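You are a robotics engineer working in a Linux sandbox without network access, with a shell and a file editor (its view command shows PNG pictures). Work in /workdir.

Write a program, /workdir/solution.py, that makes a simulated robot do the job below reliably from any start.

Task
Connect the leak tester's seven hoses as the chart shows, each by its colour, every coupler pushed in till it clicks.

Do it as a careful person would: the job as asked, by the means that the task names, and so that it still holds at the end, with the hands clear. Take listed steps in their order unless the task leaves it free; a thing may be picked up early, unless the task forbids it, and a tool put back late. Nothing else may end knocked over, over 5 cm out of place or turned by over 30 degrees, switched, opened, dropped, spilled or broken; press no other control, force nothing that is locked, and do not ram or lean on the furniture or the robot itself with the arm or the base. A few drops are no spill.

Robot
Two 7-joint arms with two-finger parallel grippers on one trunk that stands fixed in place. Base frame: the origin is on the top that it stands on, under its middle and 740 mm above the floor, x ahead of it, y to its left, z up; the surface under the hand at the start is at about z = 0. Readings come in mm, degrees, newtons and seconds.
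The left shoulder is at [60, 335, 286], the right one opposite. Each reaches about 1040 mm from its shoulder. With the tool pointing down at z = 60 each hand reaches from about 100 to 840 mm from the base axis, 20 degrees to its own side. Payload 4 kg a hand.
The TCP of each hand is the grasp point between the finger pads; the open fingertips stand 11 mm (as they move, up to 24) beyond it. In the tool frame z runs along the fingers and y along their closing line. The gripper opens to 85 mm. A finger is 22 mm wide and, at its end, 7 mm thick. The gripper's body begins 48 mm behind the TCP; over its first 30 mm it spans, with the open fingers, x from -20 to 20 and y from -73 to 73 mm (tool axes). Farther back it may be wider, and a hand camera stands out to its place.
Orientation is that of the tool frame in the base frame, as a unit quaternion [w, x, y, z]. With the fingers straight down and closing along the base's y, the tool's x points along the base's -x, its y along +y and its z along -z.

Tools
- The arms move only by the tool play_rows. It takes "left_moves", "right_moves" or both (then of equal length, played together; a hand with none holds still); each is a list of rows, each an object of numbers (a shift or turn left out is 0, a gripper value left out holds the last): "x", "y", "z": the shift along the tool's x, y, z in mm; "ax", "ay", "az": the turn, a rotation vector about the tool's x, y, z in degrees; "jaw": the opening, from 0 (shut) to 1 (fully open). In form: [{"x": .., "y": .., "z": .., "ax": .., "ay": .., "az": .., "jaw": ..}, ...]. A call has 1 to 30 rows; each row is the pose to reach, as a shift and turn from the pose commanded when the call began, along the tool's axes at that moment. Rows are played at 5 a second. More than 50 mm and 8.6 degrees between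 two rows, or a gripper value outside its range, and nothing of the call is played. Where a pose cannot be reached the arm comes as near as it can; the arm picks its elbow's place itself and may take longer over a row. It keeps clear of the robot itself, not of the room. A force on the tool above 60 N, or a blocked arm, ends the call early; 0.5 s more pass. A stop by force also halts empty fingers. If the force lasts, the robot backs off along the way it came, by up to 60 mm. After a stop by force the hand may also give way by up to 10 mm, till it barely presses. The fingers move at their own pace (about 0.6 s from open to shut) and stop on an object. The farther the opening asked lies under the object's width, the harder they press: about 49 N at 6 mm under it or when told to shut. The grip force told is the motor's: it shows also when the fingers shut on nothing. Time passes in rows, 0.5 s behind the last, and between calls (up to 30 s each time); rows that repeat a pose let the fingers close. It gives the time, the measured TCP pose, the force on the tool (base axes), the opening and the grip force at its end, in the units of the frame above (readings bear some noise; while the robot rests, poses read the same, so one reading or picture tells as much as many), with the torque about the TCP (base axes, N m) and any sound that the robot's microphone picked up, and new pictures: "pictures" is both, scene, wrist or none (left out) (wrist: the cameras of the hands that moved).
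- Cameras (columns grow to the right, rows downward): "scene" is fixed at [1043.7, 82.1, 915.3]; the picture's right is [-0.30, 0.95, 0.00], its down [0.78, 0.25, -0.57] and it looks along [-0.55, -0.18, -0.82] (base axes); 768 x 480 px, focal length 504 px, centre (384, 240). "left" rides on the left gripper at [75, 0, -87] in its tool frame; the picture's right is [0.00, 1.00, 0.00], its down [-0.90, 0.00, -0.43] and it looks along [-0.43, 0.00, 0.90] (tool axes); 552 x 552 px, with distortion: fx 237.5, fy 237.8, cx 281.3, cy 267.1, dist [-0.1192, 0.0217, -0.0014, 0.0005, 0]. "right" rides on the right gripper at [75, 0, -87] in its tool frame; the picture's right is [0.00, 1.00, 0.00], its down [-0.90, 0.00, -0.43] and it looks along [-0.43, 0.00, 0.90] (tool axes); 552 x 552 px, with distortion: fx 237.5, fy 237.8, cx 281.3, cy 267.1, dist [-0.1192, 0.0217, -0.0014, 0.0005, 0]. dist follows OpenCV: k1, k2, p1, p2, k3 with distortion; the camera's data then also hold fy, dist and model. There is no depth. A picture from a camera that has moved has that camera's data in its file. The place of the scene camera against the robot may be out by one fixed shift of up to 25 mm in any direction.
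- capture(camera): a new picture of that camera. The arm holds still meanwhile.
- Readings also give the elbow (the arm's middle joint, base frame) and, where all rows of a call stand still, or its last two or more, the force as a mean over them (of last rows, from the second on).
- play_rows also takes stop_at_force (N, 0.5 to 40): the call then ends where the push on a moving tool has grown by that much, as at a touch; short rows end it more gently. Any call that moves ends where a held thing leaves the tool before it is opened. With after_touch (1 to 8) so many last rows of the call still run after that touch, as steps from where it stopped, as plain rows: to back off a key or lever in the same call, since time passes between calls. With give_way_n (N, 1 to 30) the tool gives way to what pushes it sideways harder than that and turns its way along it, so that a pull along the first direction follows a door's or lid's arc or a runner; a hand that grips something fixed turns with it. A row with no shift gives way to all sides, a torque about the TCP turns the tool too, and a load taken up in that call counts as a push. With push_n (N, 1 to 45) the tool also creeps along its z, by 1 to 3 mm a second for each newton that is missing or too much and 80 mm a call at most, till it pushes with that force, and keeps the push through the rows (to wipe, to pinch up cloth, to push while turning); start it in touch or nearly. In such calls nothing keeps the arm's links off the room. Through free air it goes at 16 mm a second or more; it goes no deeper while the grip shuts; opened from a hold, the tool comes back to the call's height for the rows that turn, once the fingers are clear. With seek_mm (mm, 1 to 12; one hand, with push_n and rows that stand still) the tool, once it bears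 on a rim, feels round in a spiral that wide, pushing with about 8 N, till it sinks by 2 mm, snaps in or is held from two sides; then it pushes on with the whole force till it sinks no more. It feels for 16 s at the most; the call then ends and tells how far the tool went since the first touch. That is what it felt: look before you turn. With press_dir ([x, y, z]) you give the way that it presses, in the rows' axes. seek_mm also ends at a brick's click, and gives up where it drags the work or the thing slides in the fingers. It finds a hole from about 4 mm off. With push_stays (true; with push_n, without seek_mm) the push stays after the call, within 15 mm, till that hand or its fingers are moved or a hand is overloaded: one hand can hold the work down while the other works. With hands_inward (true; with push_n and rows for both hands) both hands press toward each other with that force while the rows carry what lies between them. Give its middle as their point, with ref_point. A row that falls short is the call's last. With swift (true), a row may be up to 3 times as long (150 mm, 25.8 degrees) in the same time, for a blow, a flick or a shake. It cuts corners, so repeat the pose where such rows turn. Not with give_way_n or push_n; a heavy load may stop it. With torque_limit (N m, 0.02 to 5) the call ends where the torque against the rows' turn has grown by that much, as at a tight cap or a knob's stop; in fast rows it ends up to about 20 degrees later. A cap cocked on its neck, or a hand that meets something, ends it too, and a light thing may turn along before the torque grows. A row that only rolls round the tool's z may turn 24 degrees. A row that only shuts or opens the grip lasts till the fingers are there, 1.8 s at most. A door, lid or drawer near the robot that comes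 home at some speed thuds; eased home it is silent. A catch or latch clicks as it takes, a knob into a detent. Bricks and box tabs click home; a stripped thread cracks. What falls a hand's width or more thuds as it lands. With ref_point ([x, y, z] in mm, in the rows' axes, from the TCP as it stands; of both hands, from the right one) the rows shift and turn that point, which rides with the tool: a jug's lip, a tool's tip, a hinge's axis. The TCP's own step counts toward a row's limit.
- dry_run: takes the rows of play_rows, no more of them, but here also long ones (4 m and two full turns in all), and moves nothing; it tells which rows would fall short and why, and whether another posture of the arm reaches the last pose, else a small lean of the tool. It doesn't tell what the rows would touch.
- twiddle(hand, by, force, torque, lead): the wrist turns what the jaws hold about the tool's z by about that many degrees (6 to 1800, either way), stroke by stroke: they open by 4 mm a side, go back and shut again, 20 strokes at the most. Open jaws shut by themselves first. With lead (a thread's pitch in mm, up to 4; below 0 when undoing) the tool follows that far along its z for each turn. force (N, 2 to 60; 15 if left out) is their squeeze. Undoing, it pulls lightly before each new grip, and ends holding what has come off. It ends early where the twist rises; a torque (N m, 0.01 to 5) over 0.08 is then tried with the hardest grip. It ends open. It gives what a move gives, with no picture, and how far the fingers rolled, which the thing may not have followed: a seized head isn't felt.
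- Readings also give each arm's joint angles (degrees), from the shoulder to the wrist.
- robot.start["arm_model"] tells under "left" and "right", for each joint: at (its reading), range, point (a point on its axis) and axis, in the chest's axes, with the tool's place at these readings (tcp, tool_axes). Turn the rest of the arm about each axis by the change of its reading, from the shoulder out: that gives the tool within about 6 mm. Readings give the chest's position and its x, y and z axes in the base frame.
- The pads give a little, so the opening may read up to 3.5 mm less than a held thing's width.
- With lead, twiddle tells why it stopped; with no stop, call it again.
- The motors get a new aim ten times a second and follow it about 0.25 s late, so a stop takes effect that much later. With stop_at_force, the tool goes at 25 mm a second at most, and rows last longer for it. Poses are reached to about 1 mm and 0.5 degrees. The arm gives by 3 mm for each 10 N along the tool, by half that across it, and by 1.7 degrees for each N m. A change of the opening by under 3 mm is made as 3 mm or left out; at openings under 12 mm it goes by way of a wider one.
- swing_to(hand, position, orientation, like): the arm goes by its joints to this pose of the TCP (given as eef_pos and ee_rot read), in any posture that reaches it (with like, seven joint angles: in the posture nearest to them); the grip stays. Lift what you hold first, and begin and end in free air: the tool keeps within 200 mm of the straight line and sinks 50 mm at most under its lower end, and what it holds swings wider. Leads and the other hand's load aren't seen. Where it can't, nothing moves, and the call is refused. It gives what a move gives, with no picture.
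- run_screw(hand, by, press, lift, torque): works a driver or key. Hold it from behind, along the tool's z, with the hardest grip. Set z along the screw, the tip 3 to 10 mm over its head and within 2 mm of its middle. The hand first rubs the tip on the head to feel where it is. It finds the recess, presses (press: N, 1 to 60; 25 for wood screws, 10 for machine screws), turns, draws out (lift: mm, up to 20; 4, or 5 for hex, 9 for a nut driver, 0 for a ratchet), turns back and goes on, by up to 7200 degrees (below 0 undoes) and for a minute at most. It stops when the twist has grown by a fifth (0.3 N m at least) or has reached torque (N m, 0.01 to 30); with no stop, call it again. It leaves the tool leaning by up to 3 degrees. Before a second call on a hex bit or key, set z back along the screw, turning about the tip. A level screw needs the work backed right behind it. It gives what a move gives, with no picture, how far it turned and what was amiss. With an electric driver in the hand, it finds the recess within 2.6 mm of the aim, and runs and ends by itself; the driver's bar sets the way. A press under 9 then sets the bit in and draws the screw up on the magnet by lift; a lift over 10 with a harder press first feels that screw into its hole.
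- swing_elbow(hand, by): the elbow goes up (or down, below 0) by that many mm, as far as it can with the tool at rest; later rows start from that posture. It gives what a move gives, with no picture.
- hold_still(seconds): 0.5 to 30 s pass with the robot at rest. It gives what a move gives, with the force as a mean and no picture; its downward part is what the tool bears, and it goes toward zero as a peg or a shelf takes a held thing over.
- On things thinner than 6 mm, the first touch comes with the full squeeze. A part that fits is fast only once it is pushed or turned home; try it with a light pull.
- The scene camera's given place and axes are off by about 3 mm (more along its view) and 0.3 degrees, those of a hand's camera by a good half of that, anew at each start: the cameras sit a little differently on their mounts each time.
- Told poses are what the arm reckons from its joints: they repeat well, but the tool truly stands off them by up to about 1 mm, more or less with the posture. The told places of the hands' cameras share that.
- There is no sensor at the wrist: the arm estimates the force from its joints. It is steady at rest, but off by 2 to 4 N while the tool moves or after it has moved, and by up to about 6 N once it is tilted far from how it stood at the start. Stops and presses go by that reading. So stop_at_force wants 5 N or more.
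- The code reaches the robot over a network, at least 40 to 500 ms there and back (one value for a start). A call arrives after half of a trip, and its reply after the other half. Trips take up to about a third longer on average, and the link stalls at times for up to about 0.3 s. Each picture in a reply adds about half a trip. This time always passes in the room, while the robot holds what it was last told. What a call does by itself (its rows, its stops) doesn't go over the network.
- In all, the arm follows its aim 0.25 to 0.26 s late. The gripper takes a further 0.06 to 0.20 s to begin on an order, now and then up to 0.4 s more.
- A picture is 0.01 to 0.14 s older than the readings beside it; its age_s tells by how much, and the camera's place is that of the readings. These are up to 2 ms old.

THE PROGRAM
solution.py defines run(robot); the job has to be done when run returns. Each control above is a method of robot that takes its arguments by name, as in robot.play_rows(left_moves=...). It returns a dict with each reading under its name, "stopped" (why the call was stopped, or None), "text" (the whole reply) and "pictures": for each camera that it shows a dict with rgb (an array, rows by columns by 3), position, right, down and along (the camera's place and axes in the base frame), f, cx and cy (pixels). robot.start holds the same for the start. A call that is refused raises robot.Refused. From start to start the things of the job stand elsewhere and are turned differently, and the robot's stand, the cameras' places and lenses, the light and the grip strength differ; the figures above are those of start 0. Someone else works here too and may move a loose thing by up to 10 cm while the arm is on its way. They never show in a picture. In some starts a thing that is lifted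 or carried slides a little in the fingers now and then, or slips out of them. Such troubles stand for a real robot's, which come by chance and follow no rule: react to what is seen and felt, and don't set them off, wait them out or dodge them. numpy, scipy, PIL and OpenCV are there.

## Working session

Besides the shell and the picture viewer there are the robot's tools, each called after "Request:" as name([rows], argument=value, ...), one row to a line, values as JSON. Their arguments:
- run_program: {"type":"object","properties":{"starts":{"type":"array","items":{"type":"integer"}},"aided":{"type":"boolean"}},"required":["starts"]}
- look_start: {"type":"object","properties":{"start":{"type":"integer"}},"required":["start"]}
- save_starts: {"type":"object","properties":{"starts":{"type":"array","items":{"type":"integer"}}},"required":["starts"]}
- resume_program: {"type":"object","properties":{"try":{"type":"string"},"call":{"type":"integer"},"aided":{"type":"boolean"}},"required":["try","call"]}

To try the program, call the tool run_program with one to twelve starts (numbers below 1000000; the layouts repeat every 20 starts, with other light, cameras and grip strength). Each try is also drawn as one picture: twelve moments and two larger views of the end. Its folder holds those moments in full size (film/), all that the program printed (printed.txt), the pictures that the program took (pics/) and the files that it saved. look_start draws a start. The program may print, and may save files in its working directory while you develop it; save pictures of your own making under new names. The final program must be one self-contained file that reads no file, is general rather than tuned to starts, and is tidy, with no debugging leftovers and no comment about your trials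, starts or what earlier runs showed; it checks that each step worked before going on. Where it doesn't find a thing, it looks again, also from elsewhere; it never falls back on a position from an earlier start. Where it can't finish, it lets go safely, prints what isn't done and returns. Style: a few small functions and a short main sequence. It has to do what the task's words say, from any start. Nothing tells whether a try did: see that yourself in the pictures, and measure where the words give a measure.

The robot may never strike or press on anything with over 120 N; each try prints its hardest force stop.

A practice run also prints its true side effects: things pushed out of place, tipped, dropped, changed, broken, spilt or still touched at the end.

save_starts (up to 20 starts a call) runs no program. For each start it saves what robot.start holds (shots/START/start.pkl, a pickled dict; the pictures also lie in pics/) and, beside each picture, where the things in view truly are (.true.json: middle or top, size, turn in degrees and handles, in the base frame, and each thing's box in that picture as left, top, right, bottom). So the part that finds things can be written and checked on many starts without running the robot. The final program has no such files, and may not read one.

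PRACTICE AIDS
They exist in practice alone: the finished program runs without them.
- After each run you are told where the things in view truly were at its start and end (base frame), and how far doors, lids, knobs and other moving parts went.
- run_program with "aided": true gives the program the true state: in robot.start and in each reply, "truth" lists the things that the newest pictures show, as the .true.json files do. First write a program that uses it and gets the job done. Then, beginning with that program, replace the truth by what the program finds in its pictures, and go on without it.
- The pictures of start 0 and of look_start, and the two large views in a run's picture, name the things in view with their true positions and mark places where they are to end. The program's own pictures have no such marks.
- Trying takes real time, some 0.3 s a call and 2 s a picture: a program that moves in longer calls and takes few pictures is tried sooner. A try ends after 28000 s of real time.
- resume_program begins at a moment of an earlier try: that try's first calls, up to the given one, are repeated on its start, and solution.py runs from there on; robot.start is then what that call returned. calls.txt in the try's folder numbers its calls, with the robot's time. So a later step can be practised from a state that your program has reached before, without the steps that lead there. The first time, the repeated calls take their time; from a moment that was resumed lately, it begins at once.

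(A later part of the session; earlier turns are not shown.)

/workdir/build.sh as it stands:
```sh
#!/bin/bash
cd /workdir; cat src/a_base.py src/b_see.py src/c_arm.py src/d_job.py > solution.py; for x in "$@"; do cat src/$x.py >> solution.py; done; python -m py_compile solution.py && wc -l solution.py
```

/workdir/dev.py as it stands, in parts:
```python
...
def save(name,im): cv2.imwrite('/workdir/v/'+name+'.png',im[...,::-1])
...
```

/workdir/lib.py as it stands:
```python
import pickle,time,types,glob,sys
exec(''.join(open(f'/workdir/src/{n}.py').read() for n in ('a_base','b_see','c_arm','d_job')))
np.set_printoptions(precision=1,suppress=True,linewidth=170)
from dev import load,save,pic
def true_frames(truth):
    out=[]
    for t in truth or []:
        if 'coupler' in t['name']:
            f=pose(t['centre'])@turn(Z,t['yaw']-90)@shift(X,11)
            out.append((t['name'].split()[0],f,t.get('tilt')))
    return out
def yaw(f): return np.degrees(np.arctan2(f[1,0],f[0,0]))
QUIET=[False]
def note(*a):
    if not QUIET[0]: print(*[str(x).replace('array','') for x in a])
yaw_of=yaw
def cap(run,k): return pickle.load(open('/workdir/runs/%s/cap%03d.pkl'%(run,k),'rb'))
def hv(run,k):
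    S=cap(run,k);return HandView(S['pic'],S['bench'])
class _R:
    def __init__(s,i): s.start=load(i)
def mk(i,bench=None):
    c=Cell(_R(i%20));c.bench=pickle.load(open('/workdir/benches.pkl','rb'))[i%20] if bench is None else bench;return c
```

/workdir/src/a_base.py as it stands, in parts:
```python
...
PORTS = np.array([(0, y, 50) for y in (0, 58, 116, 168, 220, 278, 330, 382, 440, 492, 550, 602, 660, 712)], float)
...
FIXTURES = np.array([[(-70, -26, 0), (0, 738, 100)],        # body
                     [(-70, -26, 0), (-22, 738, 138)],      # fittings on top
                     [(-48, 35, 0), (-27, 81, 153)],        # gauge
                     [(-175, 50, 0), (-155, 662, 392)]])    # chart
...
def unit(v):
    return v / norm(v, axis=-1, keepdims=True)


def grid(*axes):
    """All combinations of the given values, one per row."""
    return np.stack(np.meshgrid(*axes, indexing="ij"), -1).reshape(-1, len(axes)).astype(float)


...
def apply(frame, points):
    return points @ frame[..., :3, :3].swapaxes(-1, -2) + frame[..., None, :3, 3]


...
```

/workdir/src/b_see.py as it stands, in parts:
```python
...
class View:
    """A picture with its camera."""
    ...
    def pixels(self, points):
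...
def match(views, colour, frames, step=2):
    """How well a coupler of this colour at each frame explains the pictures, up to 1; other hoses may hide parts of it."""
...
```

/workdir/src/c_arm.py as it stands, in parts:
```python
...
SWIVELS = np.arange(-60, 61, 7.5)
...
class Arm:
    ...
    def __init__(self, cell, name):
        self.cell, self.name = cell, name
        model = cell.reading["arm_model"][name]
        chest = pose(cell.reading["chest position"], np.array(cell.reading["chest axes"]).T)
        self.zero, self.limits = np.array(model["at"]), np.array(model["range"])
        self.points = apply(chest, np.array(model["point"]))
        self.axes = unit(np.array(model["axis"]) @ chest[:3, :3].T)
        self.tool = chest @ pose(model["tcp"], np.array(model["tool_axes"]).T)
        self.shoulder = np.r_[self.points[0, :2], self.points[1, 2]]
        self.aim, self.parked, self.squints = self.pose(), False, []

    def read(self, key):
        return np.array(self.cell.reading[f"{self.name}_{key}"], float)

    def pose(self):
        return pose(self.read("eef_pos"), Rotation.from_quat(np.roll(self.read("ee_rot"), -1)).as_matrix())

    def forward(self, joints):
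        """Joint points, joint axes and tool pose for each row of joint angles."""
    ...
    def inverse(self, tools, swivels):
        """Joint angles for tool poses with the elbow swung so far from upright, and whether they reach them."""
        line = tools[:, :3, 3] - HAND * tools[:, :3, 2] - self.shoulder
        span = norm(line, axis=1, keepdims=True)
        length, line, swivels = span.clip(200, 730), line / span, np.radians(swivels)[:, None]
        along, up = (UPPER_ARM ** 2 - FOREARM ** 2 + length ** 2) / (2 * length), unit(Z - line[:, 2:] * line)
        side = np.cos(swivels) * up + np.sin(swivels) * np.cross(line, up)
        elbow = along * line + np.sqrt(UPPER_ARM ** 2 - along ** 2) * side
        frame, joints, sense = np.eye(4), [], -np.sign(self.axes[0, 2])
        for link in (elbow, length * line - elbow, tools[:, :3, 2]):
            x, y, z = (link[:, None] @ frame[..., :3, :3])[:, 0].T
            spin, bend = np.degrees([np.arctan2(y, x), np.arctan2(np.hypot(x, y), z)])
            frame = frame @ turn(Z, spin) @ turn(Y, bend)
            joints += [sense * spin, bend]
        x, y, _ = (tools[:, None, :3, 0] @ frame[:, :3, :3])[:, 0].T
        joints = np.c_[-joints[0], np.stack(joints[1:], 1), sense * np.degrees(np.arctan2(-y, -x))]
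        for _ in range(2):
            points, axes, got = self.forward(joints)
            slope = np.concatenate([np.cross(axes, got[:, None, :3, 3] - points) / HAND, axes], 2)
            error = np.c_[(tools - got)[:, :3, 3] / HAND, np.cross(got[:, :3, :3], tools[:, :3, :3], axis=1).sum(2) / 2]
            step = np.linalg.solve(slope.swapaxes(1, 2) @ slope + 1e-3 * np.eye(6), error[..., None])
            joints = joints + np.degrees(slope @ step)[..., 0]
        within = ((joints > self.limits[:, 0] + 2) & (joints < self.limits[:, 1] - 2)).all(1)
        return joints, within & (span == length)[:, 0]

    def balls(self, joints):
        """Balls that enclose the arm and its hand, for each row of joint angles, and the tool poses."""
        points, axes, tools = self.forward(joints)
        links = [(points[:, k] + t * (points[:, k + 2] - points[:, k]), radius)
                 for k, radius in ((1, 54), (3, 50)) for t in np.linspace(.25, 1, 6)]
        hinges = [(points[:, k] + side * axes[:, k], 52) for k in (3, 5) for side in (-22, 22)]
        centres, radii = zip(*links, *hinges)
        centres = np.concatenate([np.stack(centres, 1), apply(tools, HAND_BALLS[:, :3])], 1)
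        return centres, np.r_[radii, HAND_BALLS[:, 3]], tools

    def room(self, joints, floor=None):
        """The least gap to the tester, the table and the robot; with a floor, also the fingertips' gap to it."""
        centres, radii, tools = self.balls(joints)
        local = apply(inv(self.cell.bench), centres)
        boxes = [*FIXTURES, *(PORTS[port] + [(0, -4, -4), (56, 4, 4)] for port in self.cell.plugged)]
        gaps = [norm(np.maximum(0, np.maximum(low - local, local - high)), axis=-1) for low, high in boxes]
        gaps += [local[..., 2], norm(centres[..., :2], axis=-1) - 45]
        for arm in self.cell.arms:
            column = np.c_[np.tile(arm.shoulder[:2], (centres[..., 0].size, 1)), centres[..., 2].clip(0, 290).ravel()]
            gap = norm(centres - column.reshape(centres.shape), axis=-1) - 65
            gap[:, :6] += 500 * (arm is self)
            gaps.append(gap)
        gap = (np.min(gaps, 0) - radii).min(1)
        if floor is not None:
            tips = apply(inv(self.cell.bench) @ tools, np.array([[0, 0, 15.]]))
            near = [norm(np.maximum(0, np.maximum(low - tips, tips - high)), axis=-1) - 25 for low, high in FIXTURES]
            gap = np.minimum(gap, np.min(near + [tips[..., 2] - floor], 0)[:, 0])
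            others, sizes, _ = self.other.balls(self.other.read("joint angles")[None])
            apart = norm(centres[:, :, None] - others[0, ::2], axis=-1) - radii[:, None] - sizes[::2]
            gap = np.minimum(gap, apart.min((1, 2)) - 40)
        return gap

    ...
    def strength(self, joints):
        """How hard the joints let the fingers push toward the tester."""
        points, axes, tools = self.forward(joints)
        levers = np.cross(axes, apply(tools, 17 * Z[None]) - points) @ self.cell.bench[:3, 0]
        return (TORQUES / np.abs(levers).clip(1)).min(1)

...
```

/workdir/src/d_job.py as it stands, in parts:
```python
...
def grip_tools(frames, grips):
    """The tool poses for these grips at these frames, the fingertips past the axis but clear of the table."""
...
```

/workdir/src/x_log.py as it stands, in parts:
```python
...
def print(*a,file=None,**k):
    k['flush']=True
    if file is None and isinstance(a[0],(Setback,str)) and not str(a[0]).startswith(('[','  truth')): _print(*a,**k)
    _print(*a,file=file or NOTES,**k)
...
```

View /workdir/v/a.png

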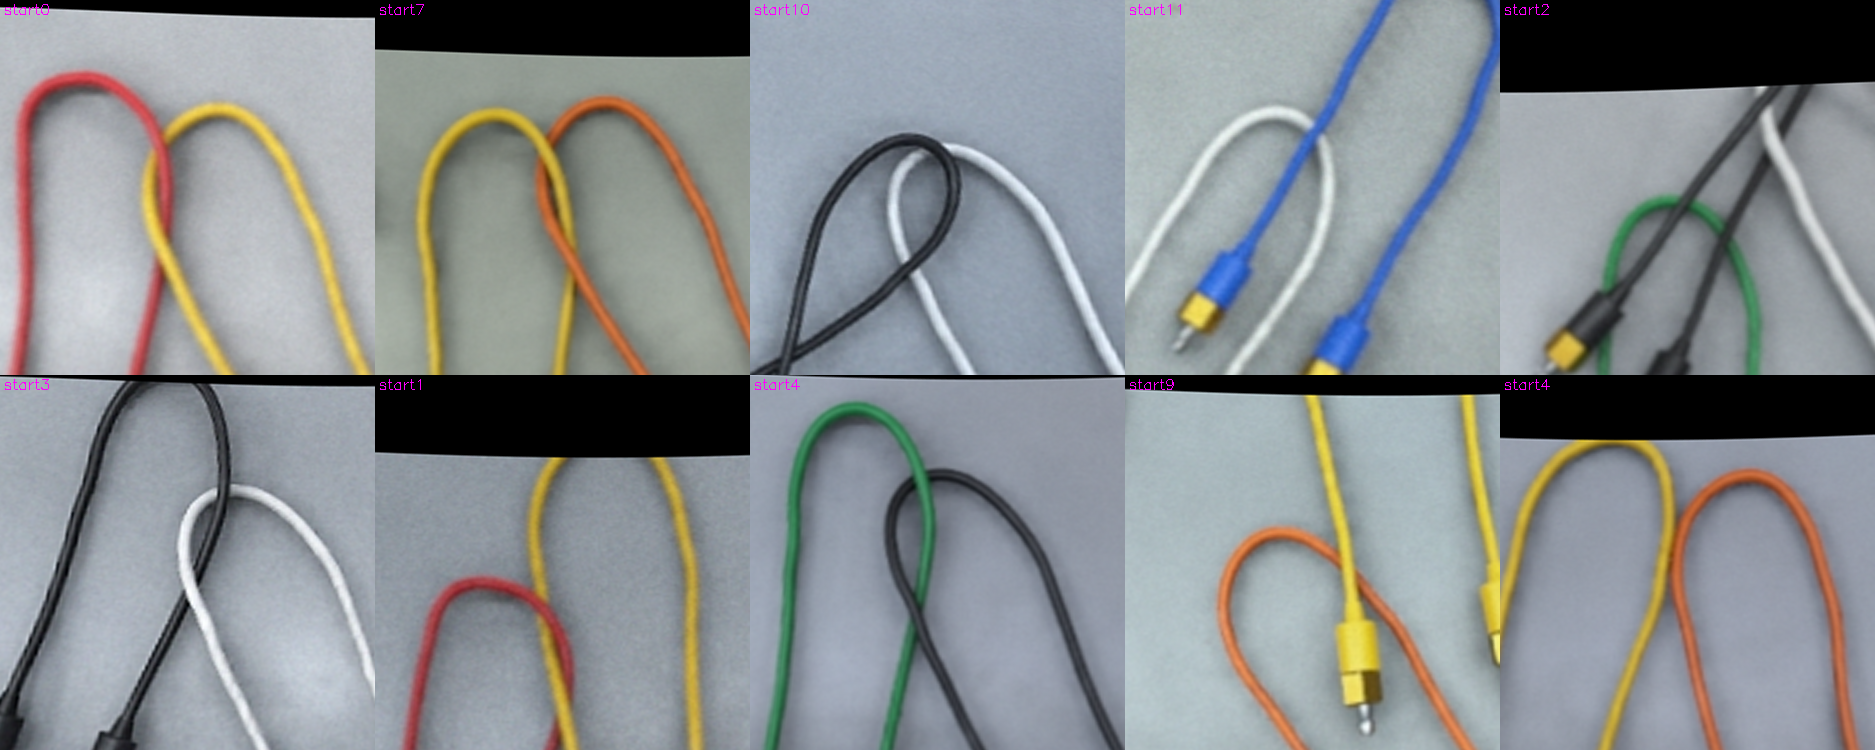

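```bash
cd /workdir; cat > z2.py <<'E'
from lib import *
ims=[]
for i in (8,11,3):
    c=mk(i);v=View(c.reading['pictures']['scene']);im=cv2.resize(v.rgb.astype(np.uint8),None,fx=2,fy=2,interpolation=cv2.INTER_CUBIC)
    for lo,hi in FIXTURES[[0,3]]:
        P=grid(*np.c_[lo,hi]);px=(v.pixels(apply(c.bench,P)[None])[0]*2+.5).round().astype(int)
        for a in range(8):
            for b in (1,2,4):
                if not a&b: cv2.line(im,tuple(px[a]),tuple(px[a|b]),(255,0,255),1)
    ims.append(im[:620,400:1400])
save('a',np.vstack([np.hstack(ims[:2]),np.hstack([ims[2],ims[2]*0])]))
c=mk(11);a=c.arms[1]
for q in ([-9,54,-44,78,38,74,-41],[-8,54,-44,76,36,77,-40],[-11,56,-44,77,38,70,-38],[10,51,43,87,-35,62,41]):
    q=np.array([q],float);C,r,T=a.balls(q);L=apply(inv(c.bench),C)[0];lo,hi=FIXTURES[3]
    print(a.room(q),(norm(np.maximum(0,np.maximum(lo-L,L-hi)),axis=-1)-r)[:12],L[2:6].round().tolist())
print(a.limits.T)
E
python z2.py; sed -n 146,150p runs/017_start11/log.txt | cut -c1-120; grep -h -E "^[0-9]+ (swing|play_) r" runs/017_start11/log.txt | sed -n 140,160p | cut -c1-90
```

```text
[20.6] [123.4  73.3  29.6  20.6  53.1 100.1 102.9 114.2 132.8 156.7 184.2 214.3] [[-252.0, 88.0, 424.0], [-202.0, 80.0, 461.0], [-152.0, 72.0, 499.0], [-102.0, 64.0, 537.0]]
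[20.3] [123.1  72.9  29.   20.3  53.2 100.4 105.7 118.1 137.4 161.6 189.4 219.6] [[-252.0, 91.0, 424.0], [-202.0, 84.0, 461.0], [-151.0, 77.0, 499.0], [-101.0, 70.0, 537.0]]
[11.3] [122.   71.   24.2  11.3  43.3  91.3  99.7 114.8 136.8 163.6 193.6 225.7] [[-249.0, 81.0, 417.0], [-198.0, 71.0, 453.0], [-147.0, 61.0, 489.0], [-96.0, 51.0, 525.0]]
[29.] [123.8  75.1  34.7  29.   62.  107.8  96.9 101.1 114.7 135.6 163.3 196.4] [[-255.0, 149.0, 430.0], [-207.0, 157.0, 469.0], [-158.0, 166.0, 508.0], [-109.0, 174.0, 547.0]]
[[-175. -126. -175.    2. -175. -117. -175.]
 [ 175.  126.  175.  145.  175.  117.  175.]]
146 play_ r 259.2 [ 83.4 213.7  77.4] [-11  56 -44  77  38  70 -38] [ 0.3  0.3 -1.2] 15.6 stopped in row 6 (right hand):
147 play_ r 260.5 [ 83.7 213.6  77.2] [-11  56 -44  77  38  69 -38] [ 0.4  0.  -1.1] 30.0  ['the right upper arm leant o
148 play_ r 262.0 [ 89.7 216.6 129.4] [-11  52 -45  73  35  76 -35] [-0.2  1.4 -2.3] 30.0  ['the right upper arm leant o
149 play_ r 263.4 [ 89.8 216.4 129. ] [-11  52 -44  73  35  76 -35] [-0.1  1.3 -2.1] 60.0  ['hardest press of base, trun
150 swing r 266.7 [ 61.2 277.1 190.6] [ 17  34   0  81   0  65 -17] [-0.2  1.3 -1.9] 60.0  ['hardest press of base, trun
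174 play_ r 305.8 [ 36.3 222.1  68.2] [ -3  52 -36  83  36  69 -43] [17.6  0.9 -5.7] 15.2 
175 play_ r 306.9 [ 35.4 221.8  67.7] [ -3  53 -36  83  36  69 -43] [22.7  0.5 -6. ] 15.2 
176 play_ r 307.9 [ 31.4 222.2  67.6] [ -4  53 -36  84  35  69 -43] [22.3  1.3 -5.6] 15.2 
177 swing r 309.1 [ 31.4 222.3  67.6] [ -3  52 -36  84  35  69 -43] [-0.2  0.8 -2.8] 15.2 
178 play_ r 310.4 [ 31.4 222.3  67.6] [ -3  52 -36  84  35  69 -43] [-0.8  0.6 -2.4] 30.0 
179 play_ r 311.8 [ 42.6 233.1 128.1] [ -3  49 -38  77  33  78 -41] [-0.3 -0.3 -2.3] 30.0 
180 play_ r 313.3 [ 42.7 233.  127.6] [ -3  49 -38  77  33  78 -41] [-0.2 -0.2 -2.2] 60.0 
181 swing r 316.3 [ 51.  425.8 190. ] [ 32  41   0  68   0  71 -32] [-0.2  0.3 -1. ] 60.0 
183 swing r 318.6 [ 50.6 335.6 190.6] [ 22  36  -3  79   2  66 -25] [ 0.6  0.9 -0.7] 60.0 
185 swing r 324.4 [ 95.  365.1 114.6] [ 29  47   9  72  -8  62 -43] [-0.2 -0.6 -1.5] 60.0 
187 play_ r 326.8 [ 95.  365.2 114.8] [ 29  47   9  72  -8  62 -43] [-0.2 -0.5 -1.5] 0.0  
188 swing r 328.1 [ 90.3 352.4  86.5] [ 30  48  13  76 -12  58 -39] [ 0.3  0.5 -1.2] 0.0  
189 play_ r 330.6 [ 90.3 351.9  46.7] [ 30  51  12  78 -12  53 -38] [-0.3 -0.  -1.6] 0.0  
190 play_ r 331.8 [ 95.7 364.6  46.4] [ 31  52  13  75 -12  54 -40] [-0.2 -0.6 -1.1] 30.0 
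191 play_ r 333.7 [ 96.  365.3  24.5] [ 30  54  12  75 -13  52 -40] [ 0.5  1.2 -0.6] 30.0 
192 play_ r 335.2 [ 96.1 365.3  24.9] [ 30  54  12  75 -13  52 -40] [1.  1.4 0.2] 15.6  ['
193 play_ r 336.9 [ 95.3 364.8 104.7] [ 31  48  13  72 -11  61 -41] [ 1.   1.  -3.1] 15.6 
194 swing r 339.6 [107.1 292.9 108. ] [ 20  46  -1  76   9  59 -47] [ 0.7  0.8 -2. ] 15.2 
195 swing r 341.2 [119.7 297.6 157.3] [ 12  42 -12  75  13  60 -49] [ 0.5  0.7 -2.1] 15.2 
196 swing r 343.3 [ 58.3 437.5 101.6] [  9  51 -36  78  24  54 -46] [ 0.2  0.2 -0.5] 15.6 
197 swing r 344.8 [ 58.9 437.1  65.9] [ 10  54 -34  79  25  50 -46] [ 0.3 -0.1 -1.6] 15.2 
```

View /workdir/v/a.png

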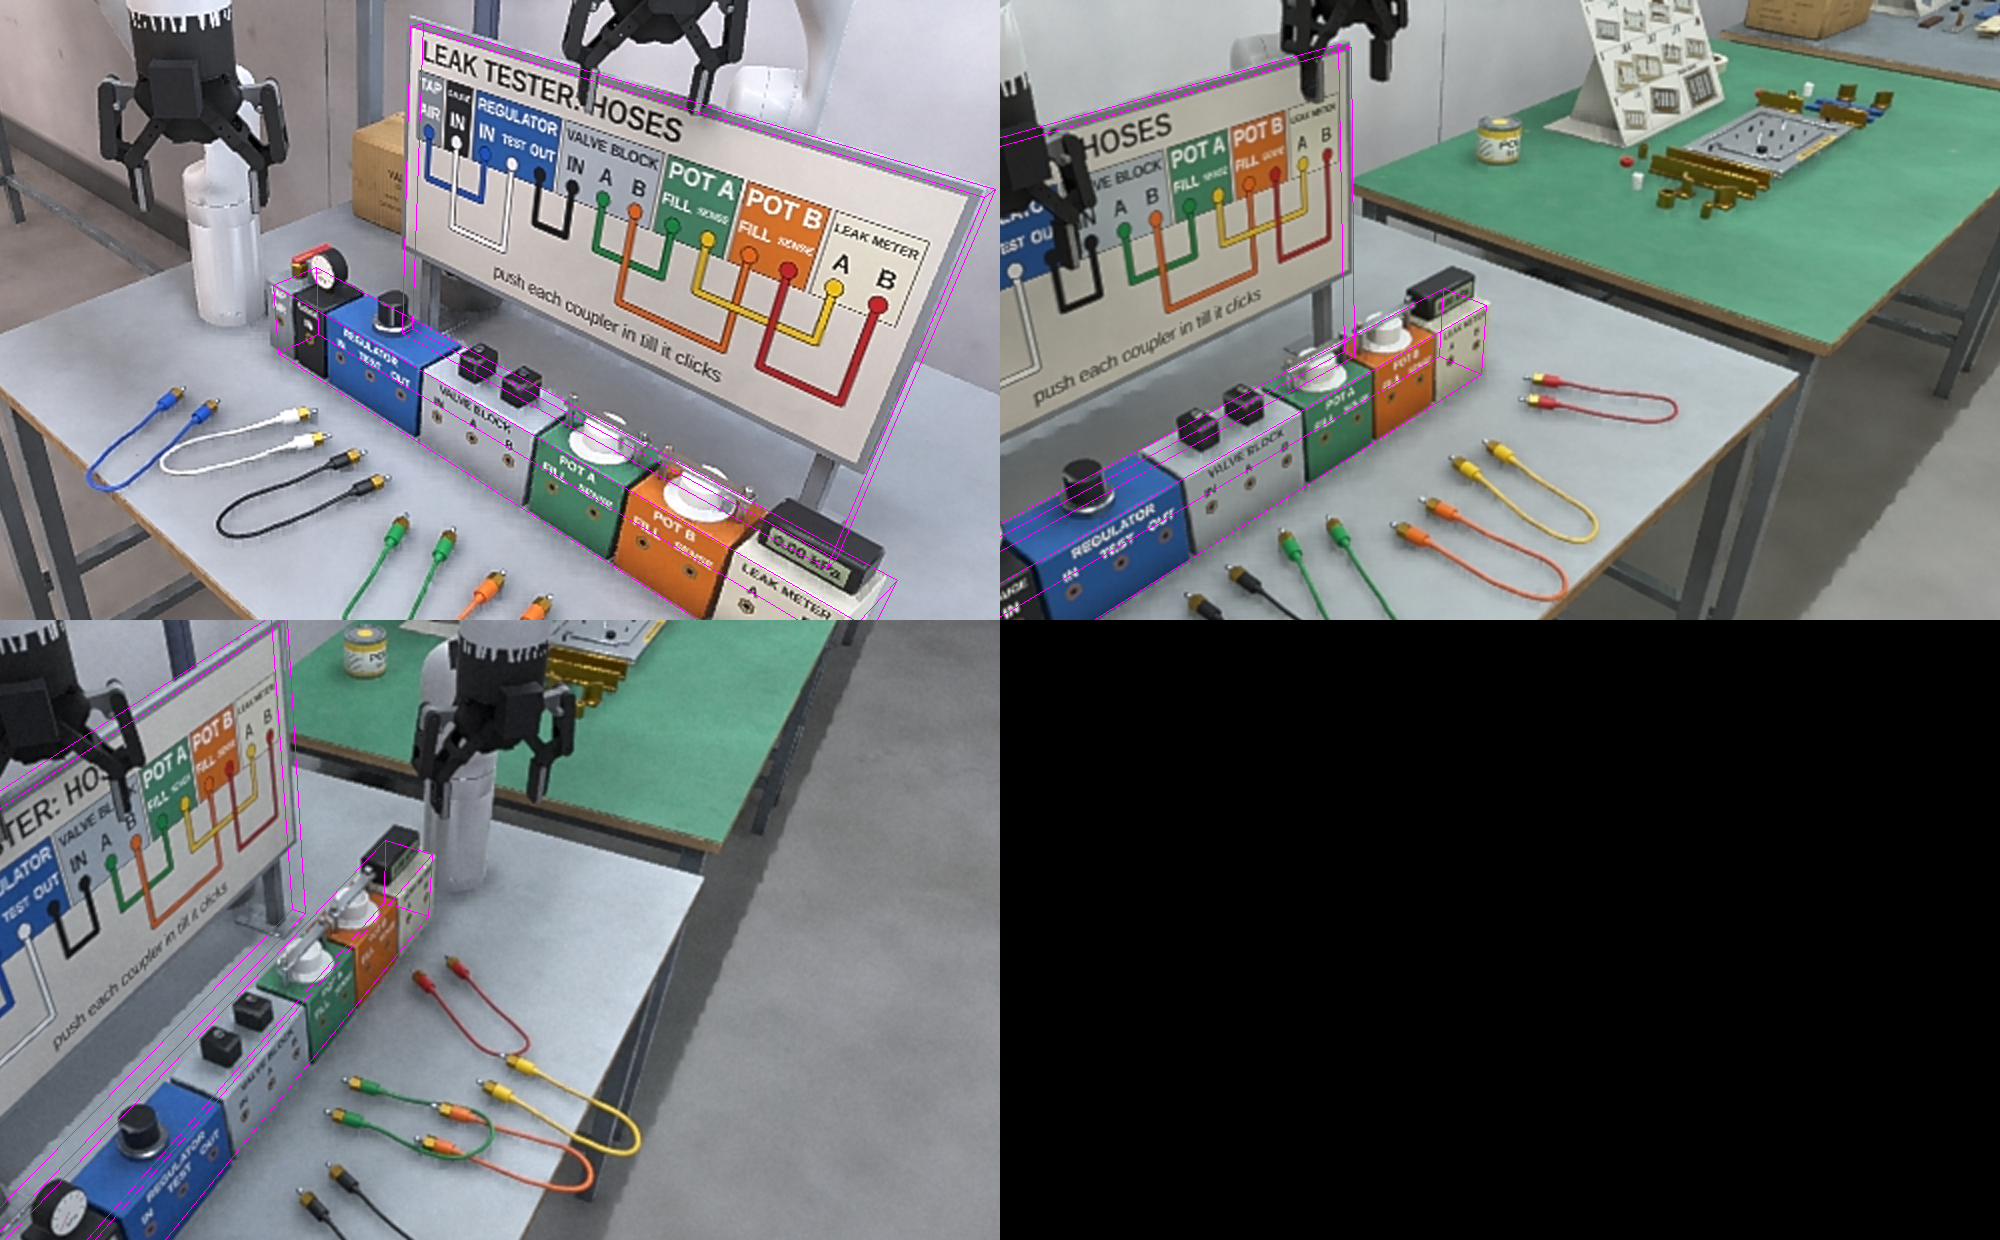

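```bash
cd /workdir; python - <<'E'
p='src/c_arm.py';s=open(p).read()
s=s.replace('''        links = [(points[:, k] + t * (points[:, k + 2] - points[:, k]), radius)
                 for k, radius in ((1, 54), (3, 50)) for t in np.linspace(.25, 1, 6)]
        hinges = [(points[:, k] + side * axes[:, k], 52) for k in (3, 5) for side in (-22, 22)]
        centres, radii = zip(*links, *hinges)
''','''        centres, radii = zip(*[(points[:, k] + t * (points[:, k + 2] - points[:, k]) + side * axes[:, k + 2], radius)
                               for k, radius, width in ((1, 54, 32), (3, 52, 22))
                               for t in np.linspace(.25, 1, 6) for side in (-width, width)])
''')
s=s.replace("gap[:, :6] += 500","gap[:, :12] += 500")
open(p,'w').write(s)
E
cat > z3.py <<'E'
from lib import *
import re
for i in range(12):
    c=mk(i);R=[]
    for l in open(f'runs/017_start{i}/log.txt'):
        m=re.match(r'(\d+) \w+ ([lr]) [\d.]+ \[.*?\] \[(.*?)\]',l)
        if m: R.append((m[2],int(m[1]),list(map(float,m[3].split())),'leant' in l))
    for a in c.arms:
        r=[x for x in R if x[0]==a.name[0]];q=np.array([x[2] for x in r]);C,rad,T=a.balls(q);L=apply(inv(c.bench),C);lo,hi=FIXTURES[3]
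        g=(norm(np.maximum(0,np.maximum(lo-L,L-hi)),axis=-1)-rad)[:,:24].min(1);k=np.argsort(g)
        ok=[j for j in k if not r[j][3]][:1]
        if g.min()<45: print(i,a.name,[(r[j][1],g[j].round(),q[j,1:3]) for j in ok],'leant',[g[j].round() for j in k if r[j][3]])
for i in (0,3,11):
    c=mk(i)
    for port in (0,1,2,3,5,7,9,10,11,12,13):
        c.plugged={port-1,port+1}&set(range(14));s=''
        for a in c.arms:
            G=grid([0],range(-45,46,5),(0,5,10,15,20,30,40),[0]);tools=grip_tools(c.bench@pose(PORTS[port]+(29,0,0)),G)
            T=np.repeat(tools,len(SWIVELS),0);sw=np.tile(SWIVELS,len(G));q,ok=a.inverse(T,sw);ok&=a.room(q)>2
            st=np.where(ok,a.strength(q),0);k=st.argmax();k0=np.where(np.abs(sw)<=30,st,0).argmax()
            s+='  %s %.0f r%d p%d sw%d (%.0f)'%(a.name[0],st[k],*G[k//len(SWIVELS),1:3],sw[k],st[k0]) if ok.any() else '  -'
        print(i,port,s)
E
python z3.py
```

```text
0 left [(616, np.float64(-2.0), array([ 67., -14.]))] leant []
1 left [(136, np.float64(-8.0), array([66.,  1.]))] leant []
1 right [(612, np.float64(38.0), array([71., 15.]))] leant []
2 left [(384, np.float64(-17.0), array([68., -2.]))] leant []
3 left [(232, np.float64(36.0), array([53., 15.]))] leant []
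3 right [(254, np.float64(7.0), array([57., 48.]))] leant []
4 left [(475, np.float64(-6.0), array([66., -2.]))] leant []
5 left [(517, np.float64(1.0), array([65., -2.]))] leant []
6 left [(578, np.float64(-7.0), array([61., 37.]))] leant []
7 left [(568, np.float64(-12.0), array([67., -1.]))] leant []
7 right [(506, np.float64(35.0), array([52., 17.]))] leant []
8 left [(443, np.float64(-3.0), array([65.,  0.]))] leant []
8 right [(428, np.float64(38.0), array([51., 15.]))] leant []
9 left [(564, np.float64(33.0), array([57., -4.]))] leant []
11 left [(548, np.float64(-19.0), array([ 74., -53.]))] leant []
11 right [(167, np.float64(-9.0), array([ 56., -38.]))] leant [np.float64(-9.0), np.float64(-9.0), np.float64(-9.0), np.float64(-9.0), np.float64(0.0), np.float64(2.0), np.float64(11.0)]
0 0   l 42 r-5 p0 sw-30 (42)  r 69 r10 p40 sw45 (67)
0 1   l 39 r0 p5 sw-30 (39)  r 80 r0 p20 sw22 (80)
0 2   l 43 r-10 p0 sw-45 (41)  r 118 r5 p10 sw15 (118)
0 3   l 42 r5 p0 sw-30 (42)  r 121 r15 p15 sw22 (121)
0 5   l 40 r15 p0 sw-30 (40)  r 95 r20 p20 sw37 (95)
0 7   l 40 r-15 p0 sw30 (40)  r 76 r20 p20 sw30 (76)
0 9   l 42 r-5 p0 sw30 (42)  r 62 r20 p15 sw15 (62)
0 10   l 43 r5 p0 sw37 (42)  r 57 r25 p20 sw30 (57)
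0 11   l 44 r15 p0 sw45 (41)  r 48 r15 p40 sw-52 (47)
0 12   l 42 r10 p0 sw37 (42)  r 46 r25 p20 sw-15 (46)
0 13   l 42 r10 p0 sw30 (42)  -
3 0   l 35 r-25 p5 sw15 (35)  r 42 r-10 p0 sw-30 (42)
3 1   l 46 r-25 p20 sw7 (46)  r 40 r0 p5 sw-30 (40)
3 2   l 49 r-15 p40 sw52 (48)  r 43 r-15 p0 sw-45 (41)
3 3   l 55 r-20 p5 sw7 (55)  r 43 r-10 p0 sw-45 (41)
3 5   l 69 r-20 p15 sw-22 (69)  r 41 r10 p0 sw-30 (41)
3 7   l 84 r-20 p20 sw-37 (84)  r 40 r-15 p0 sw30 (40)
3 9   l 110 r-15 p20 sw-30 (110)  r 41 r-15 p0 sw22 (41)
3 10   l 123 r-15 p15 sw-22 (123)  r 42 r-5 p0 sw30 (42)
3 11   l 119 r-5 p10 sw-15 (119)  r 43 r5 p0 sw37 (42)
3 12   l 79 r0 p20 sw-22 (79)  r 43 r10 p0 sw37 (41)
3 13   l 68 r-10 p40 sw-45 (67)  r 42 r5 p0 sw30 (42)
11 0   -  r 43 r-10 p0 sw-45 (43)
11 1   -  r 41 r5 p5 sw-37 (41)
11 2   -  r 41 r10 p0 sw-30 (41)
11 3   -  r 43 r-15 p0 sw22 (43)
11 5   l 39 r-10 p0 sw-7 (39)  r 45 r5 p0 sw37 (44)
11 7   l 46 r-15 p0 sw-30 (46)  r 45 r5 p0 sw30 (45)
11 9   l 46 r-15 p0 sw-37 (44)  r 43 r5 p0 sw22 (43)
11 10   l 46 r-10 p0 sw-37 (44)  r 42 r5 p0 sw15 (42)
11 11   l 47 r5 p40 sw-60 (44)  r 40 r5 p0 sw7 (40)
11 12   l 46 r10 p40 sw-52 (43)  r 38 r10 p0 sw0 (38)
11 13   l 46 r-40 p30 sw37 (46)  -
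```

```bash
cd /workdir; ls runs/017_start11/film; sed -n 164,170p runs/017_start11/log.txt | cut -c1-140; sed -n 546,550p runs/017_start11/log.txt | cut -c1-140;  sed -n 384p runs/017_start2/log.txt | cut -c1-140; python - <<'E'
from lib import *
c=mk(11)
for a in c.arms: print(apply(inv(c.bench),a.shoulder[None]))
for i,k,q in ((11,1,[-9,54,-44,78,38,74,-41]),(11,1,[-11,52,-44,73,35,76,-35]),(11,1,[-3,56,-38,77,38,70,-38])):
    c=mk(i);a=c.arms[k];P,A,T=a.forward(np.array([q],float));print(apply(inv(c.bench),P[0]).round().tolist(),(A[0]@c.bench[:3,:3])[3].round(2))
E
```

```text
00_0s.png
01_41s.png
02_97s.png
03_137s.png
04_192s.png
05_274s.png
06_428s.png
07_591s.png
08_733s.png
09_861s.png
10_1063s.png
11_1203s.png
164 swing r 291.6 [ 52.  216.   96.6] [  2  50 -24  76  23  74 -20] [-0.5  0.4 -1.6] 15.6  ['hardest press of base, trunk or arm so far: 68 
165 swing r 293.7 [ 62.7 223.3 103.3] [ -3  53 -37  74  34  78 -39] [ 0.5 -0.8 -1.7] 15.6  ['hardest press of base, trunk or arm so far: 68 
166 swing r 294.9 [ 63.8 223.5  72.7] [ -3  56 -38  76  37  74 -42] [-0.   1.9 -1.5] 15.6  ['the right upper arm leant on something, up to 3
167 captu r 294.9 [ 63.8 223.5  72.7] [ -3  56 -38  76  37  74 -42] [-0.   1.9 -1.5] 15.6  
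168 swing r 297.0 [ 52.5 222.4  74.6] [ -3  54 -36  78  35  73 -41] [ 1.1  0.8 -1.5] 15.2  ['the right upper arm leant on something, up to 3
169 play_ r 299.5 [ 43.1 222.7  75.6] [ -3  52 -36  81  35  70 -42] [ 9.6  0.7 -3.6] 15.2  ['hardest press of base, trunk or arm so far: 68 
170 swing r 300.6 [ 47.4 222.5  67.1] [ -3  54 -36  80  36  72 -42] [-0.2 -0.8 -1. ] 15.2  ['hardest press of base, trunk or arm so far: 68 
546 play_ l 959.3 [131.8 431.6 115. ] [  13   69  -60   44   50   83 -118] [ 0.8 -0.3  1.3] 0.0  ['hardest press of base, trunk or arm so fa
547 swing l 960.6 [145.8 429.2  87.8] [  16   72  -55   40   47   82 -113] [-1.1  0.4  0.5] 0.0  ['hardest press of base, trunk or arm so fa
548 play_ l 963.1 [145.1 426.1  47.4] [  16   74  -53   42   47   78 -114] [-0.4 -1.   2.2] 0.0  ['hardest press of base, trunk or arm so fa
549 play_ l 964.4 [132.2 432.   47.4] [  13   72  -53   49   47   74 -117] [ 0.4 -1.2  1. ] 30.0  ['hardest press of base, trunk or arm so f
550 play_ l 966.4 [129.6 429.6  38.5] [  14   73  -54   48   48   75 -117] [-3.  -0.4  4.7] 30.0 stopped in row 5 (left hand): the force on 
384 play_ l 693.1 [ 86.6 716.   46.6] [10 68 -2 39  2 73 74] [-0.1 -0.8 -0.2] 0.0  []
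[[-437.5  782.9  285.8]]
[[-434.9  122.9  285.8]]
[[-435.0, 123.0, 158.0], [-436.0, 118.0, 286.0], [-268.0, 85.0, 410.0], [-102.0, 64.0, 537.0], [37.0, 191.0, 447.0], [109.0, 253.0, 400.0], [84.0, 235.0, 235.0]] [-0.3  0.8  0.6]
[[-435.0, 123.0, 158.0], [-436.0, 118.0, 286.0], [-274.0, 80.0, 415.0], [-113.0, 54.0, 548.0], [45.0, 170.0, 476.0], [126.0, 226.0, 438.0], [107.0, 217.0, 272.0]] [-0.3  0.8  0.6]
[[-435.0, 123.0, 158.0], [-435.0, 118.0, 286.0], [-261.0, 103.0, 403.0], [-89.0, 99.0, 524.0], [43.0, 223.0, 421.0], [111.0, 284.0, 367.0], [91.0, 260.0, 203.0]] [-0.3  0.8  0.5]
```

View /workdir/runs/017_start11/film.png

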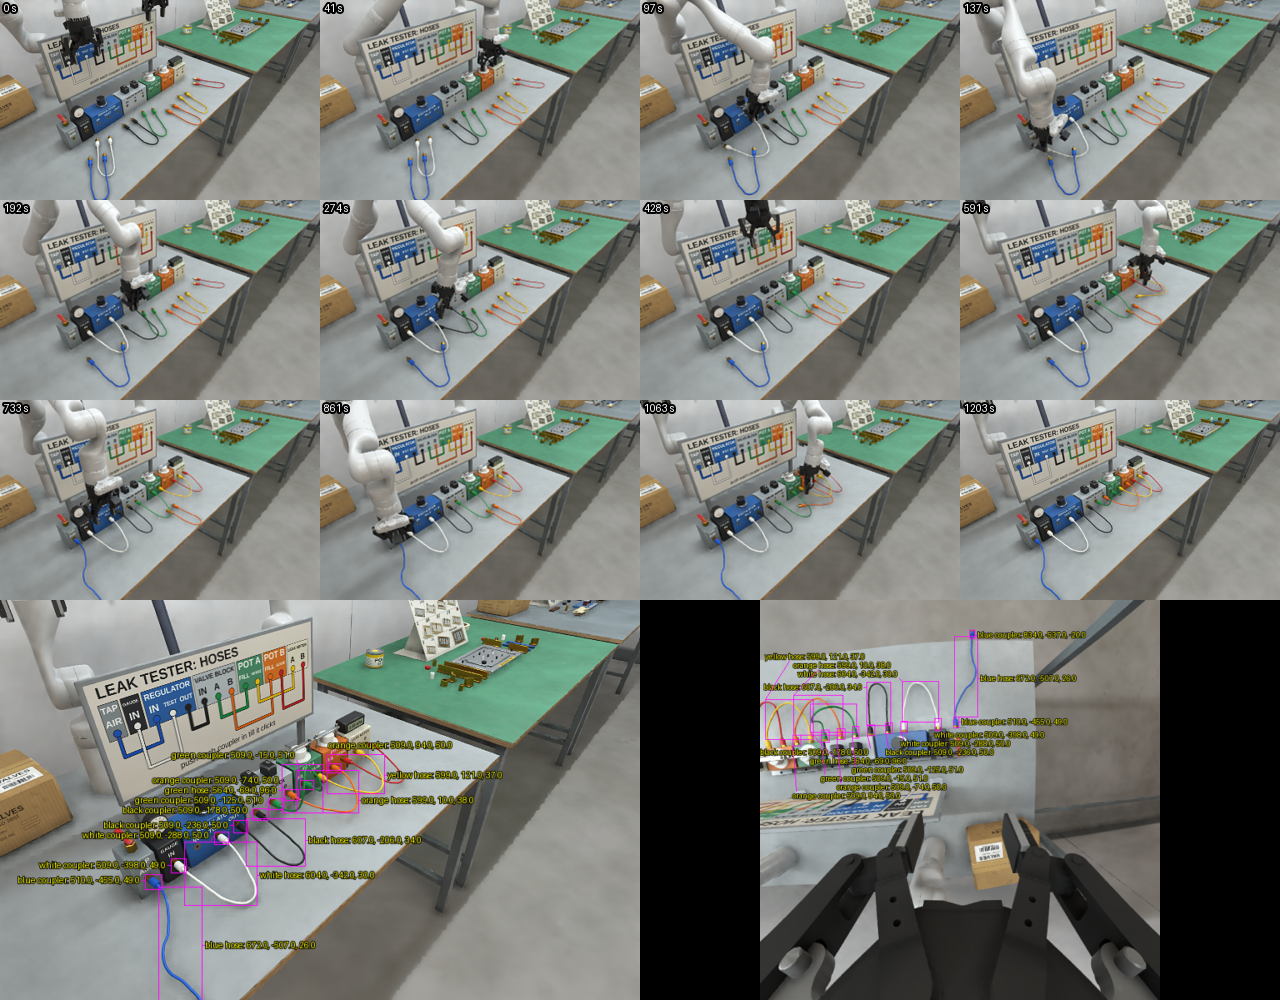

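```bash
cd /workdir; python - <<'E'
p='src/c_arm.py';s=open(p).read()
s=s.replace('''for k, radius, width in ((1, 54, 32), (3, 52, 22))
                               for t in np.linspace(.25, 1, 6) for side in (-width, width)])''','''for k, radius, sides in ((1, 52, (-50, 0)), (3, 52, (-22, 25)))
                               for t in np.linspace(.25, 1, 6) for side in sides])''')
open(p,'w').write(s)
E
sed -i 's/,q\[j,1:3\]) for j in ok\]/,q[j,1:3]) for j in ok]/; s/g\[j\].round()/int(g[j])/g' z3.py; python z3.py | grep -v "^3 [1-9] \|^0 [0-9] "
```

```text
0 left [(616, -3, array([ 67., -14.]))] leant []
1 left [(134, -10, array([66.,  2.]))] leant []
2 left [(384, -19, array([68., -2.]))] leant []
3 left [(233, 20, array([53., 15.]))] leant []
3 right [(247, 13, array([62.,  0.]))] leant []
4 left [(480, -8, array([60., 34.]))] leant []
5 left [(517, -1, array([65., -2.]))] leant []
6 left [(578, -14, array([61., 37.]))] leant []
7 left [(568, -14, array([67., -1.]))] leant []
8 left [(443, -4, array([65.,  0.]))] leant []
9 left [(564, 31, array([57., -4.]))] leant []
11 left [(548, -20, array([ 74., -53.]))] leant []
11 right [(167, -16, array([ 56., -38.]))] leant [-16, -14, -13, -13, -7, -5, 3]
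0 10   l 43 r5 p0 sw37 (42)  r 57 r25 p20 sw30 (57)
0 11   l 42 r10 p0 sw37 (41)  r 48 r15 p40 sw-52 (47)
0 12   l 42 r5 p0 sw30 (42)  r 46 r25 p20 sw-15 (46)
0 13   l 41 r5 p0 sw22 (41)  -
3 0   l 35 r-25 p5 sw15 (35)  r 44 r-15 p0 sw-37 (42)
3 10   l 123 r-15 p15 sw-22 (123)  r 42 r-5 p0 sw30 (42)
3 11   l 119 r-5 p10 sw-15 (119)  r 43 r5 p0 sw37 (42)
3 12   l 79 r0 p20 sw-22 (79)  r 41 r5 p0 sw30 (41)
3 13   l 68 r-10 p40 sw-45 (67)  r 41 r0 p0 sw22 (41)
11 0   -  r 43 r-15 p0 sw-52 (43)
11 1   -  r 41 r5 p5 sw-37 (41)
11 2   -  r 41 r10 p0 sw-30 (41)
11 3   -  r 43 r-15 p0 sw22 (43)
11 5   l 44 r-15 p0 sw-22 (44)  r 45 r5 p0 sw37 (44)
11 7   l 46 r-15 p0 sw-30 (46)  r 45 r5 p0 sw30 (45)
11 9   l 46 r-15 p0 sw-37 (44)  r 42 r0 p0 sw15 (42)
11 10   l 46 r-10 p0 sw-37 (44)  r 41 r0 p0 sw7 (41)
11 11   l 47 r5 p40 sw-60 (44)  r 38 r10 p0 sw7 (38)
11 12   l 46 r10 p40 sw-52 (43)  r 35 r10 p0 sw-7 (35)
11 13   l 46 r-40 p30 sw37 (46)  -
```

```bash
cd /workdir; cat > z4.py <<'E'
from lib import *
import re
im=np.full((2*420,4*420,3),255,np.uint8)
E=np.r_[grid([-165],range(50,663,3),[392]),grid([-165],[50,662],range(250,392,3))]
for pas in (0,1):
  for f in sorted(glob.glob('runs/01[0-27]_start*/log.txt')):
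    i=int(f.split('start')[1].split('/')[0]);c=mk(i);R=[]
    for l in open(f):
        m=re.match(r'(\d+) (?:swing|play_) ([lr]) [\d.]+ \[.*?\] \[(.*?)\]',l)
        if m and ('leant' in l)==pas: R.append((m[2],list(map(float,m[3].split()))))
    for k,a in enumerate(c.arms):
        q=np.array([x[1] for x in R if x[0]==a.name[0]])
        if not len(q): continue
        P,A,T=a.forward(q);z=unit(P[:,3]-P[:,1]);u=A[:,3];v=np.cross(z,u)
        D=apply(c.bench,E)[None]-P[:,3,None];L=np.stack([(D*w[:,None]).sum(2) for w in (u,v,z)],-1).reshape(-1,3)
        for j,(lo,hi) in enumerate(((-140,-100),(-100,-60),(-60,-20),(-20,20))):
            M=L[(L[:,2]>lo)&(L[:,2]<hi)&(np.abs(L[:,:2])<100).all(1)]
            x=(M[:,0]*2+210+420*j).astype(int);y=(M[:,1]*2+210+420*k).astype(int)
            im[y,x]=(255,0,0) if pas else (0,0,255)
            if pas: im[y+1,x]=im[y,x+1]=(255,0,0)
for j in range(4):
    for k in range(2): cv2.circle(im,(210+420*j,210+420*k),92,(0,160,0),1);cv2.circle(im,(210+420*j,210+420*k),2,(0,160,0),1)
save('a',im)
E
python z4.py
```

```text
(no output)
```

View /workdir/v/a.png

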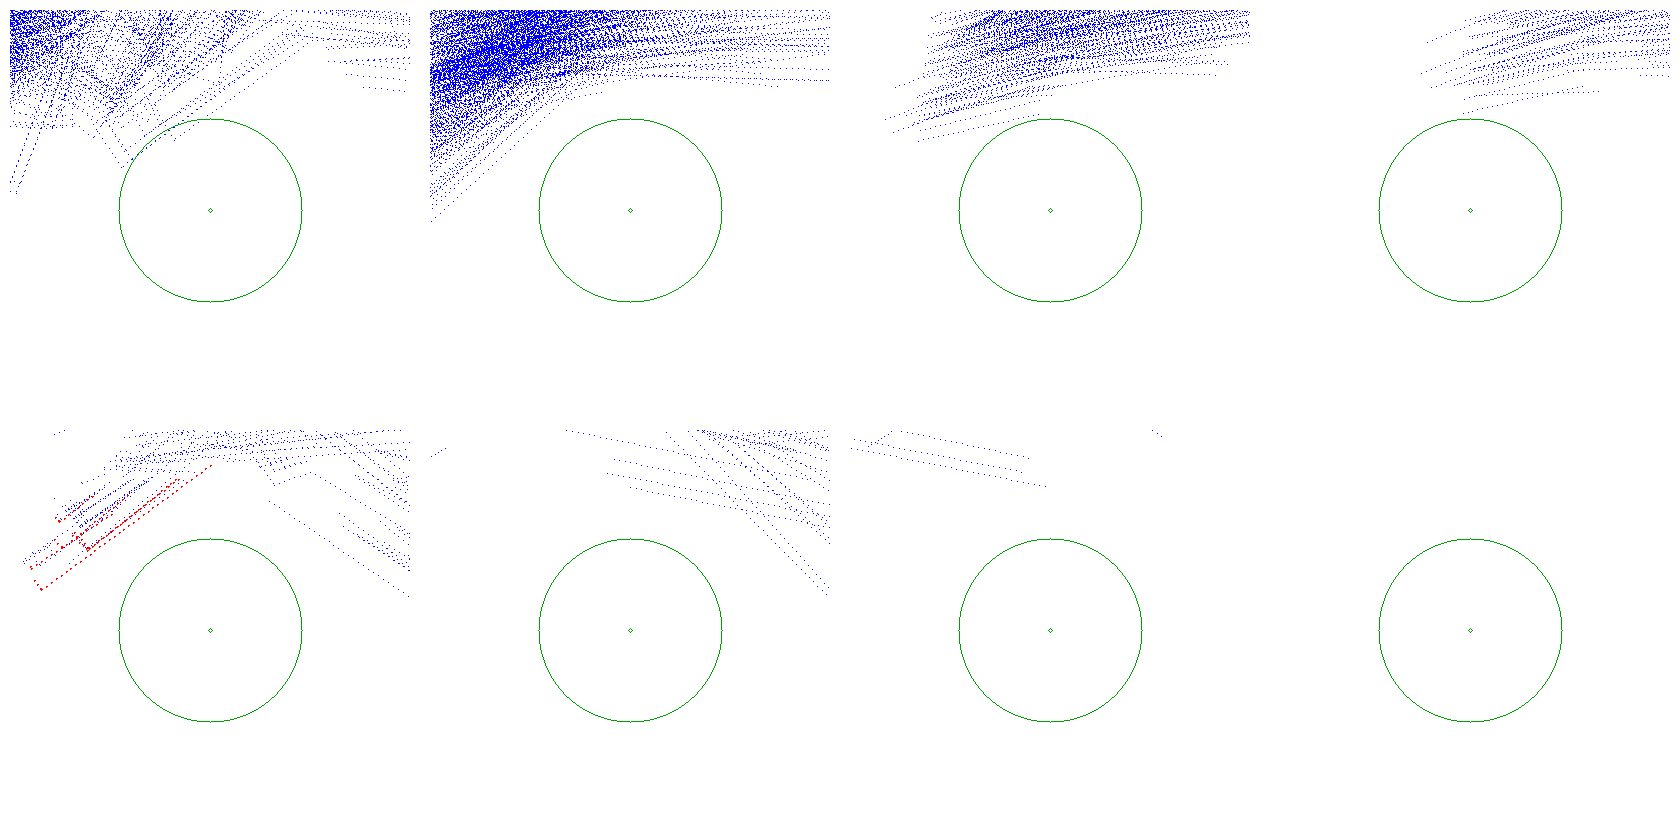

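```bash
cd /workdir; python - <<'E'
from lib import *
c=mk(0)
for a in c.arms: print(a.name,a.axes[0],-np.sign(a.axes[0,2]))
p='src/c_arm.py';s=open(p).read()
s=s.replace('''        centres, radii = zip(*[(points[:, k] + t * (points[:, k + 2] - points[:, k]) + side * axes[:, k + 2], radius)
                               for k, radius, sides in ((1, 52, (-50, 0)), (3, 52, (-22, 25)))
                               for t in np.linspace(.25, 1, 6) for side in sides])
''','''        centres, radii = zip(*[(points[:, k] + t * (points[:, k + 2] - points[:, k]) + side * self.sense * axes[:, k + 2], 53)
                               for k, sides in ((1, (-50, 0)), (3, (-22, 22))) for t in np.linspace(.25, 1, 6) for side in sides])
''')
s=s.replace("frame, joints, sense = np.eye(4), [], -np.sign(self.axes[0, 2])","frame, joints = np.eye(4), []")
s=s.replace("joints += [sense * spin, bend]","joints += [self.sense * spin, bend]").replace("sense * np.degrees(np.arctan2(-y","self.sense * np.degrees(np.arctan2(-y")
s=s.replace("        self.shoulder = np.r_[self.points[0, :2], self.points[1, 2]]\n","        self.shoulder, self.sense = np.r_[self.points[0, :2], self.points[1, 2]], -np.sign(self.axes[0, 2])\n")
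open(p,'w').write(s)
E
python z3.py | grep -v "^3 [1-9] \|^0 [0-9] "
```

```text
left [ 0.  0. -1.] 1.0
right [0. 0. 1.] -1.0
0 left [(616, -3, array([ 67., -14.]))] leant []
0 right [(577, 40, array([58.,  8.]))] leant []
1 left [(134, -11, array([66.,  2.]))] leant []
1 right [(612, 20, array([71., 15.]))] leant []
2 left [(384, -20, array([68., -2.]))] leant []
2 right [(375, 38, array([57.,  8.]))] leant []
3 left [(233, 19, array([53., 15.]))] leant []
3 right [(254, -2, array([57., 48.]))] leant []
4 left [(480, -9, array([60., 34.]))] leant []
4 right [(412, 36, array([56.,  9.]))] leant []
5 left [(517, -2, array([65., -2.]))] leant []
5 right [(303, 29, array([48., 19.]))] leant []
6 left [(578, -15, array([61., 37.]))] leant []
6 right [(220, 39, array([57.,  8.]))] leant []
7 left [(568, -15, array([67., -1.]))] leant []
7 right [(506, 17, array([52., 17.]))] leant []
8 left [(443, -5, array([65.,  0.]))] leant []
8 right [(428, 21, array([51., 15.]))] leant []
9 left [(564, 31, array([57., -4.]))] leant []
9 right [(590, 33, array([48., 20.]))] leant []
10 right [(471, 43, array([56.,  9.]))] leant []
11 left [(548, -21, array([ 74., -53.]))] leant []
11 right [(82, -12, array([54., 37.]))] leant [10, 12, 12, 12, 20, 21, 32]
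0 10   l 43 r5 p0 sw37 (42)  r 57 r25 p20 sw30 (57)
0 11   l 42 r10 p0 sw37 (41)  r 48 r15 p40 sw-52 (47)
0 12   l 42 r5 p0 sw30 (42)  r 46 r25 p20 sw-15 (46)
0 13   l 41 r5 p0 sw22 (41)  -
3 0   l 35 r-25 p5 sw15 (35)  r 41 r-5 p0 sw-22 (41)
3 10   l 123 r-15 p15 sw-22 (123)  r 42 r-5 p0 sw30 (42)
3 11   l 119 r-5 p10 sw-15 (119)  r 43 r5 p0 sw37 (42)
3 12   l 79 r0 p20 sw-22 (79)  r 44 r15 p0 sw45 (41)
3 13   l 68 r-10 p40 sw-45 (67)  r 42 r15 p0 sw45 (42)
11 0   -  r 43 r15 p0 sw-15 (43)
11 1   -  r 41 r10 p5 sw-30 (41)
11 2   -  r 41 r10 p0 sw-30 (41)
11 3   -  r 43 r-15 p0 sw22 (43)
11 5   l 44 r-15 p0 sw-22 (44)  r 45 r5 p0 sw37 (44)
11 7   l 46 r-15 p0 sw-30 (46)  r 45 r10 p0 sw37 (45)
11 9   l 46 r-15 p0 sw-37 (44)  r 45 r15 p0 sw37 (44)
11 10   l 46 r-10 p0 sw-37 (44)  r 47 r15 p0 sw30 (47)
11 11   l 47 r5 p40 sw-60 (44)  r 43 r15 p0 sw22 (43)
11 12   l 46 r10 p40 sw-52 (43)  r 41 r15 p0 sw15 (41)
11 13   l 46 r-40 p30 sw37 (46)  -
```

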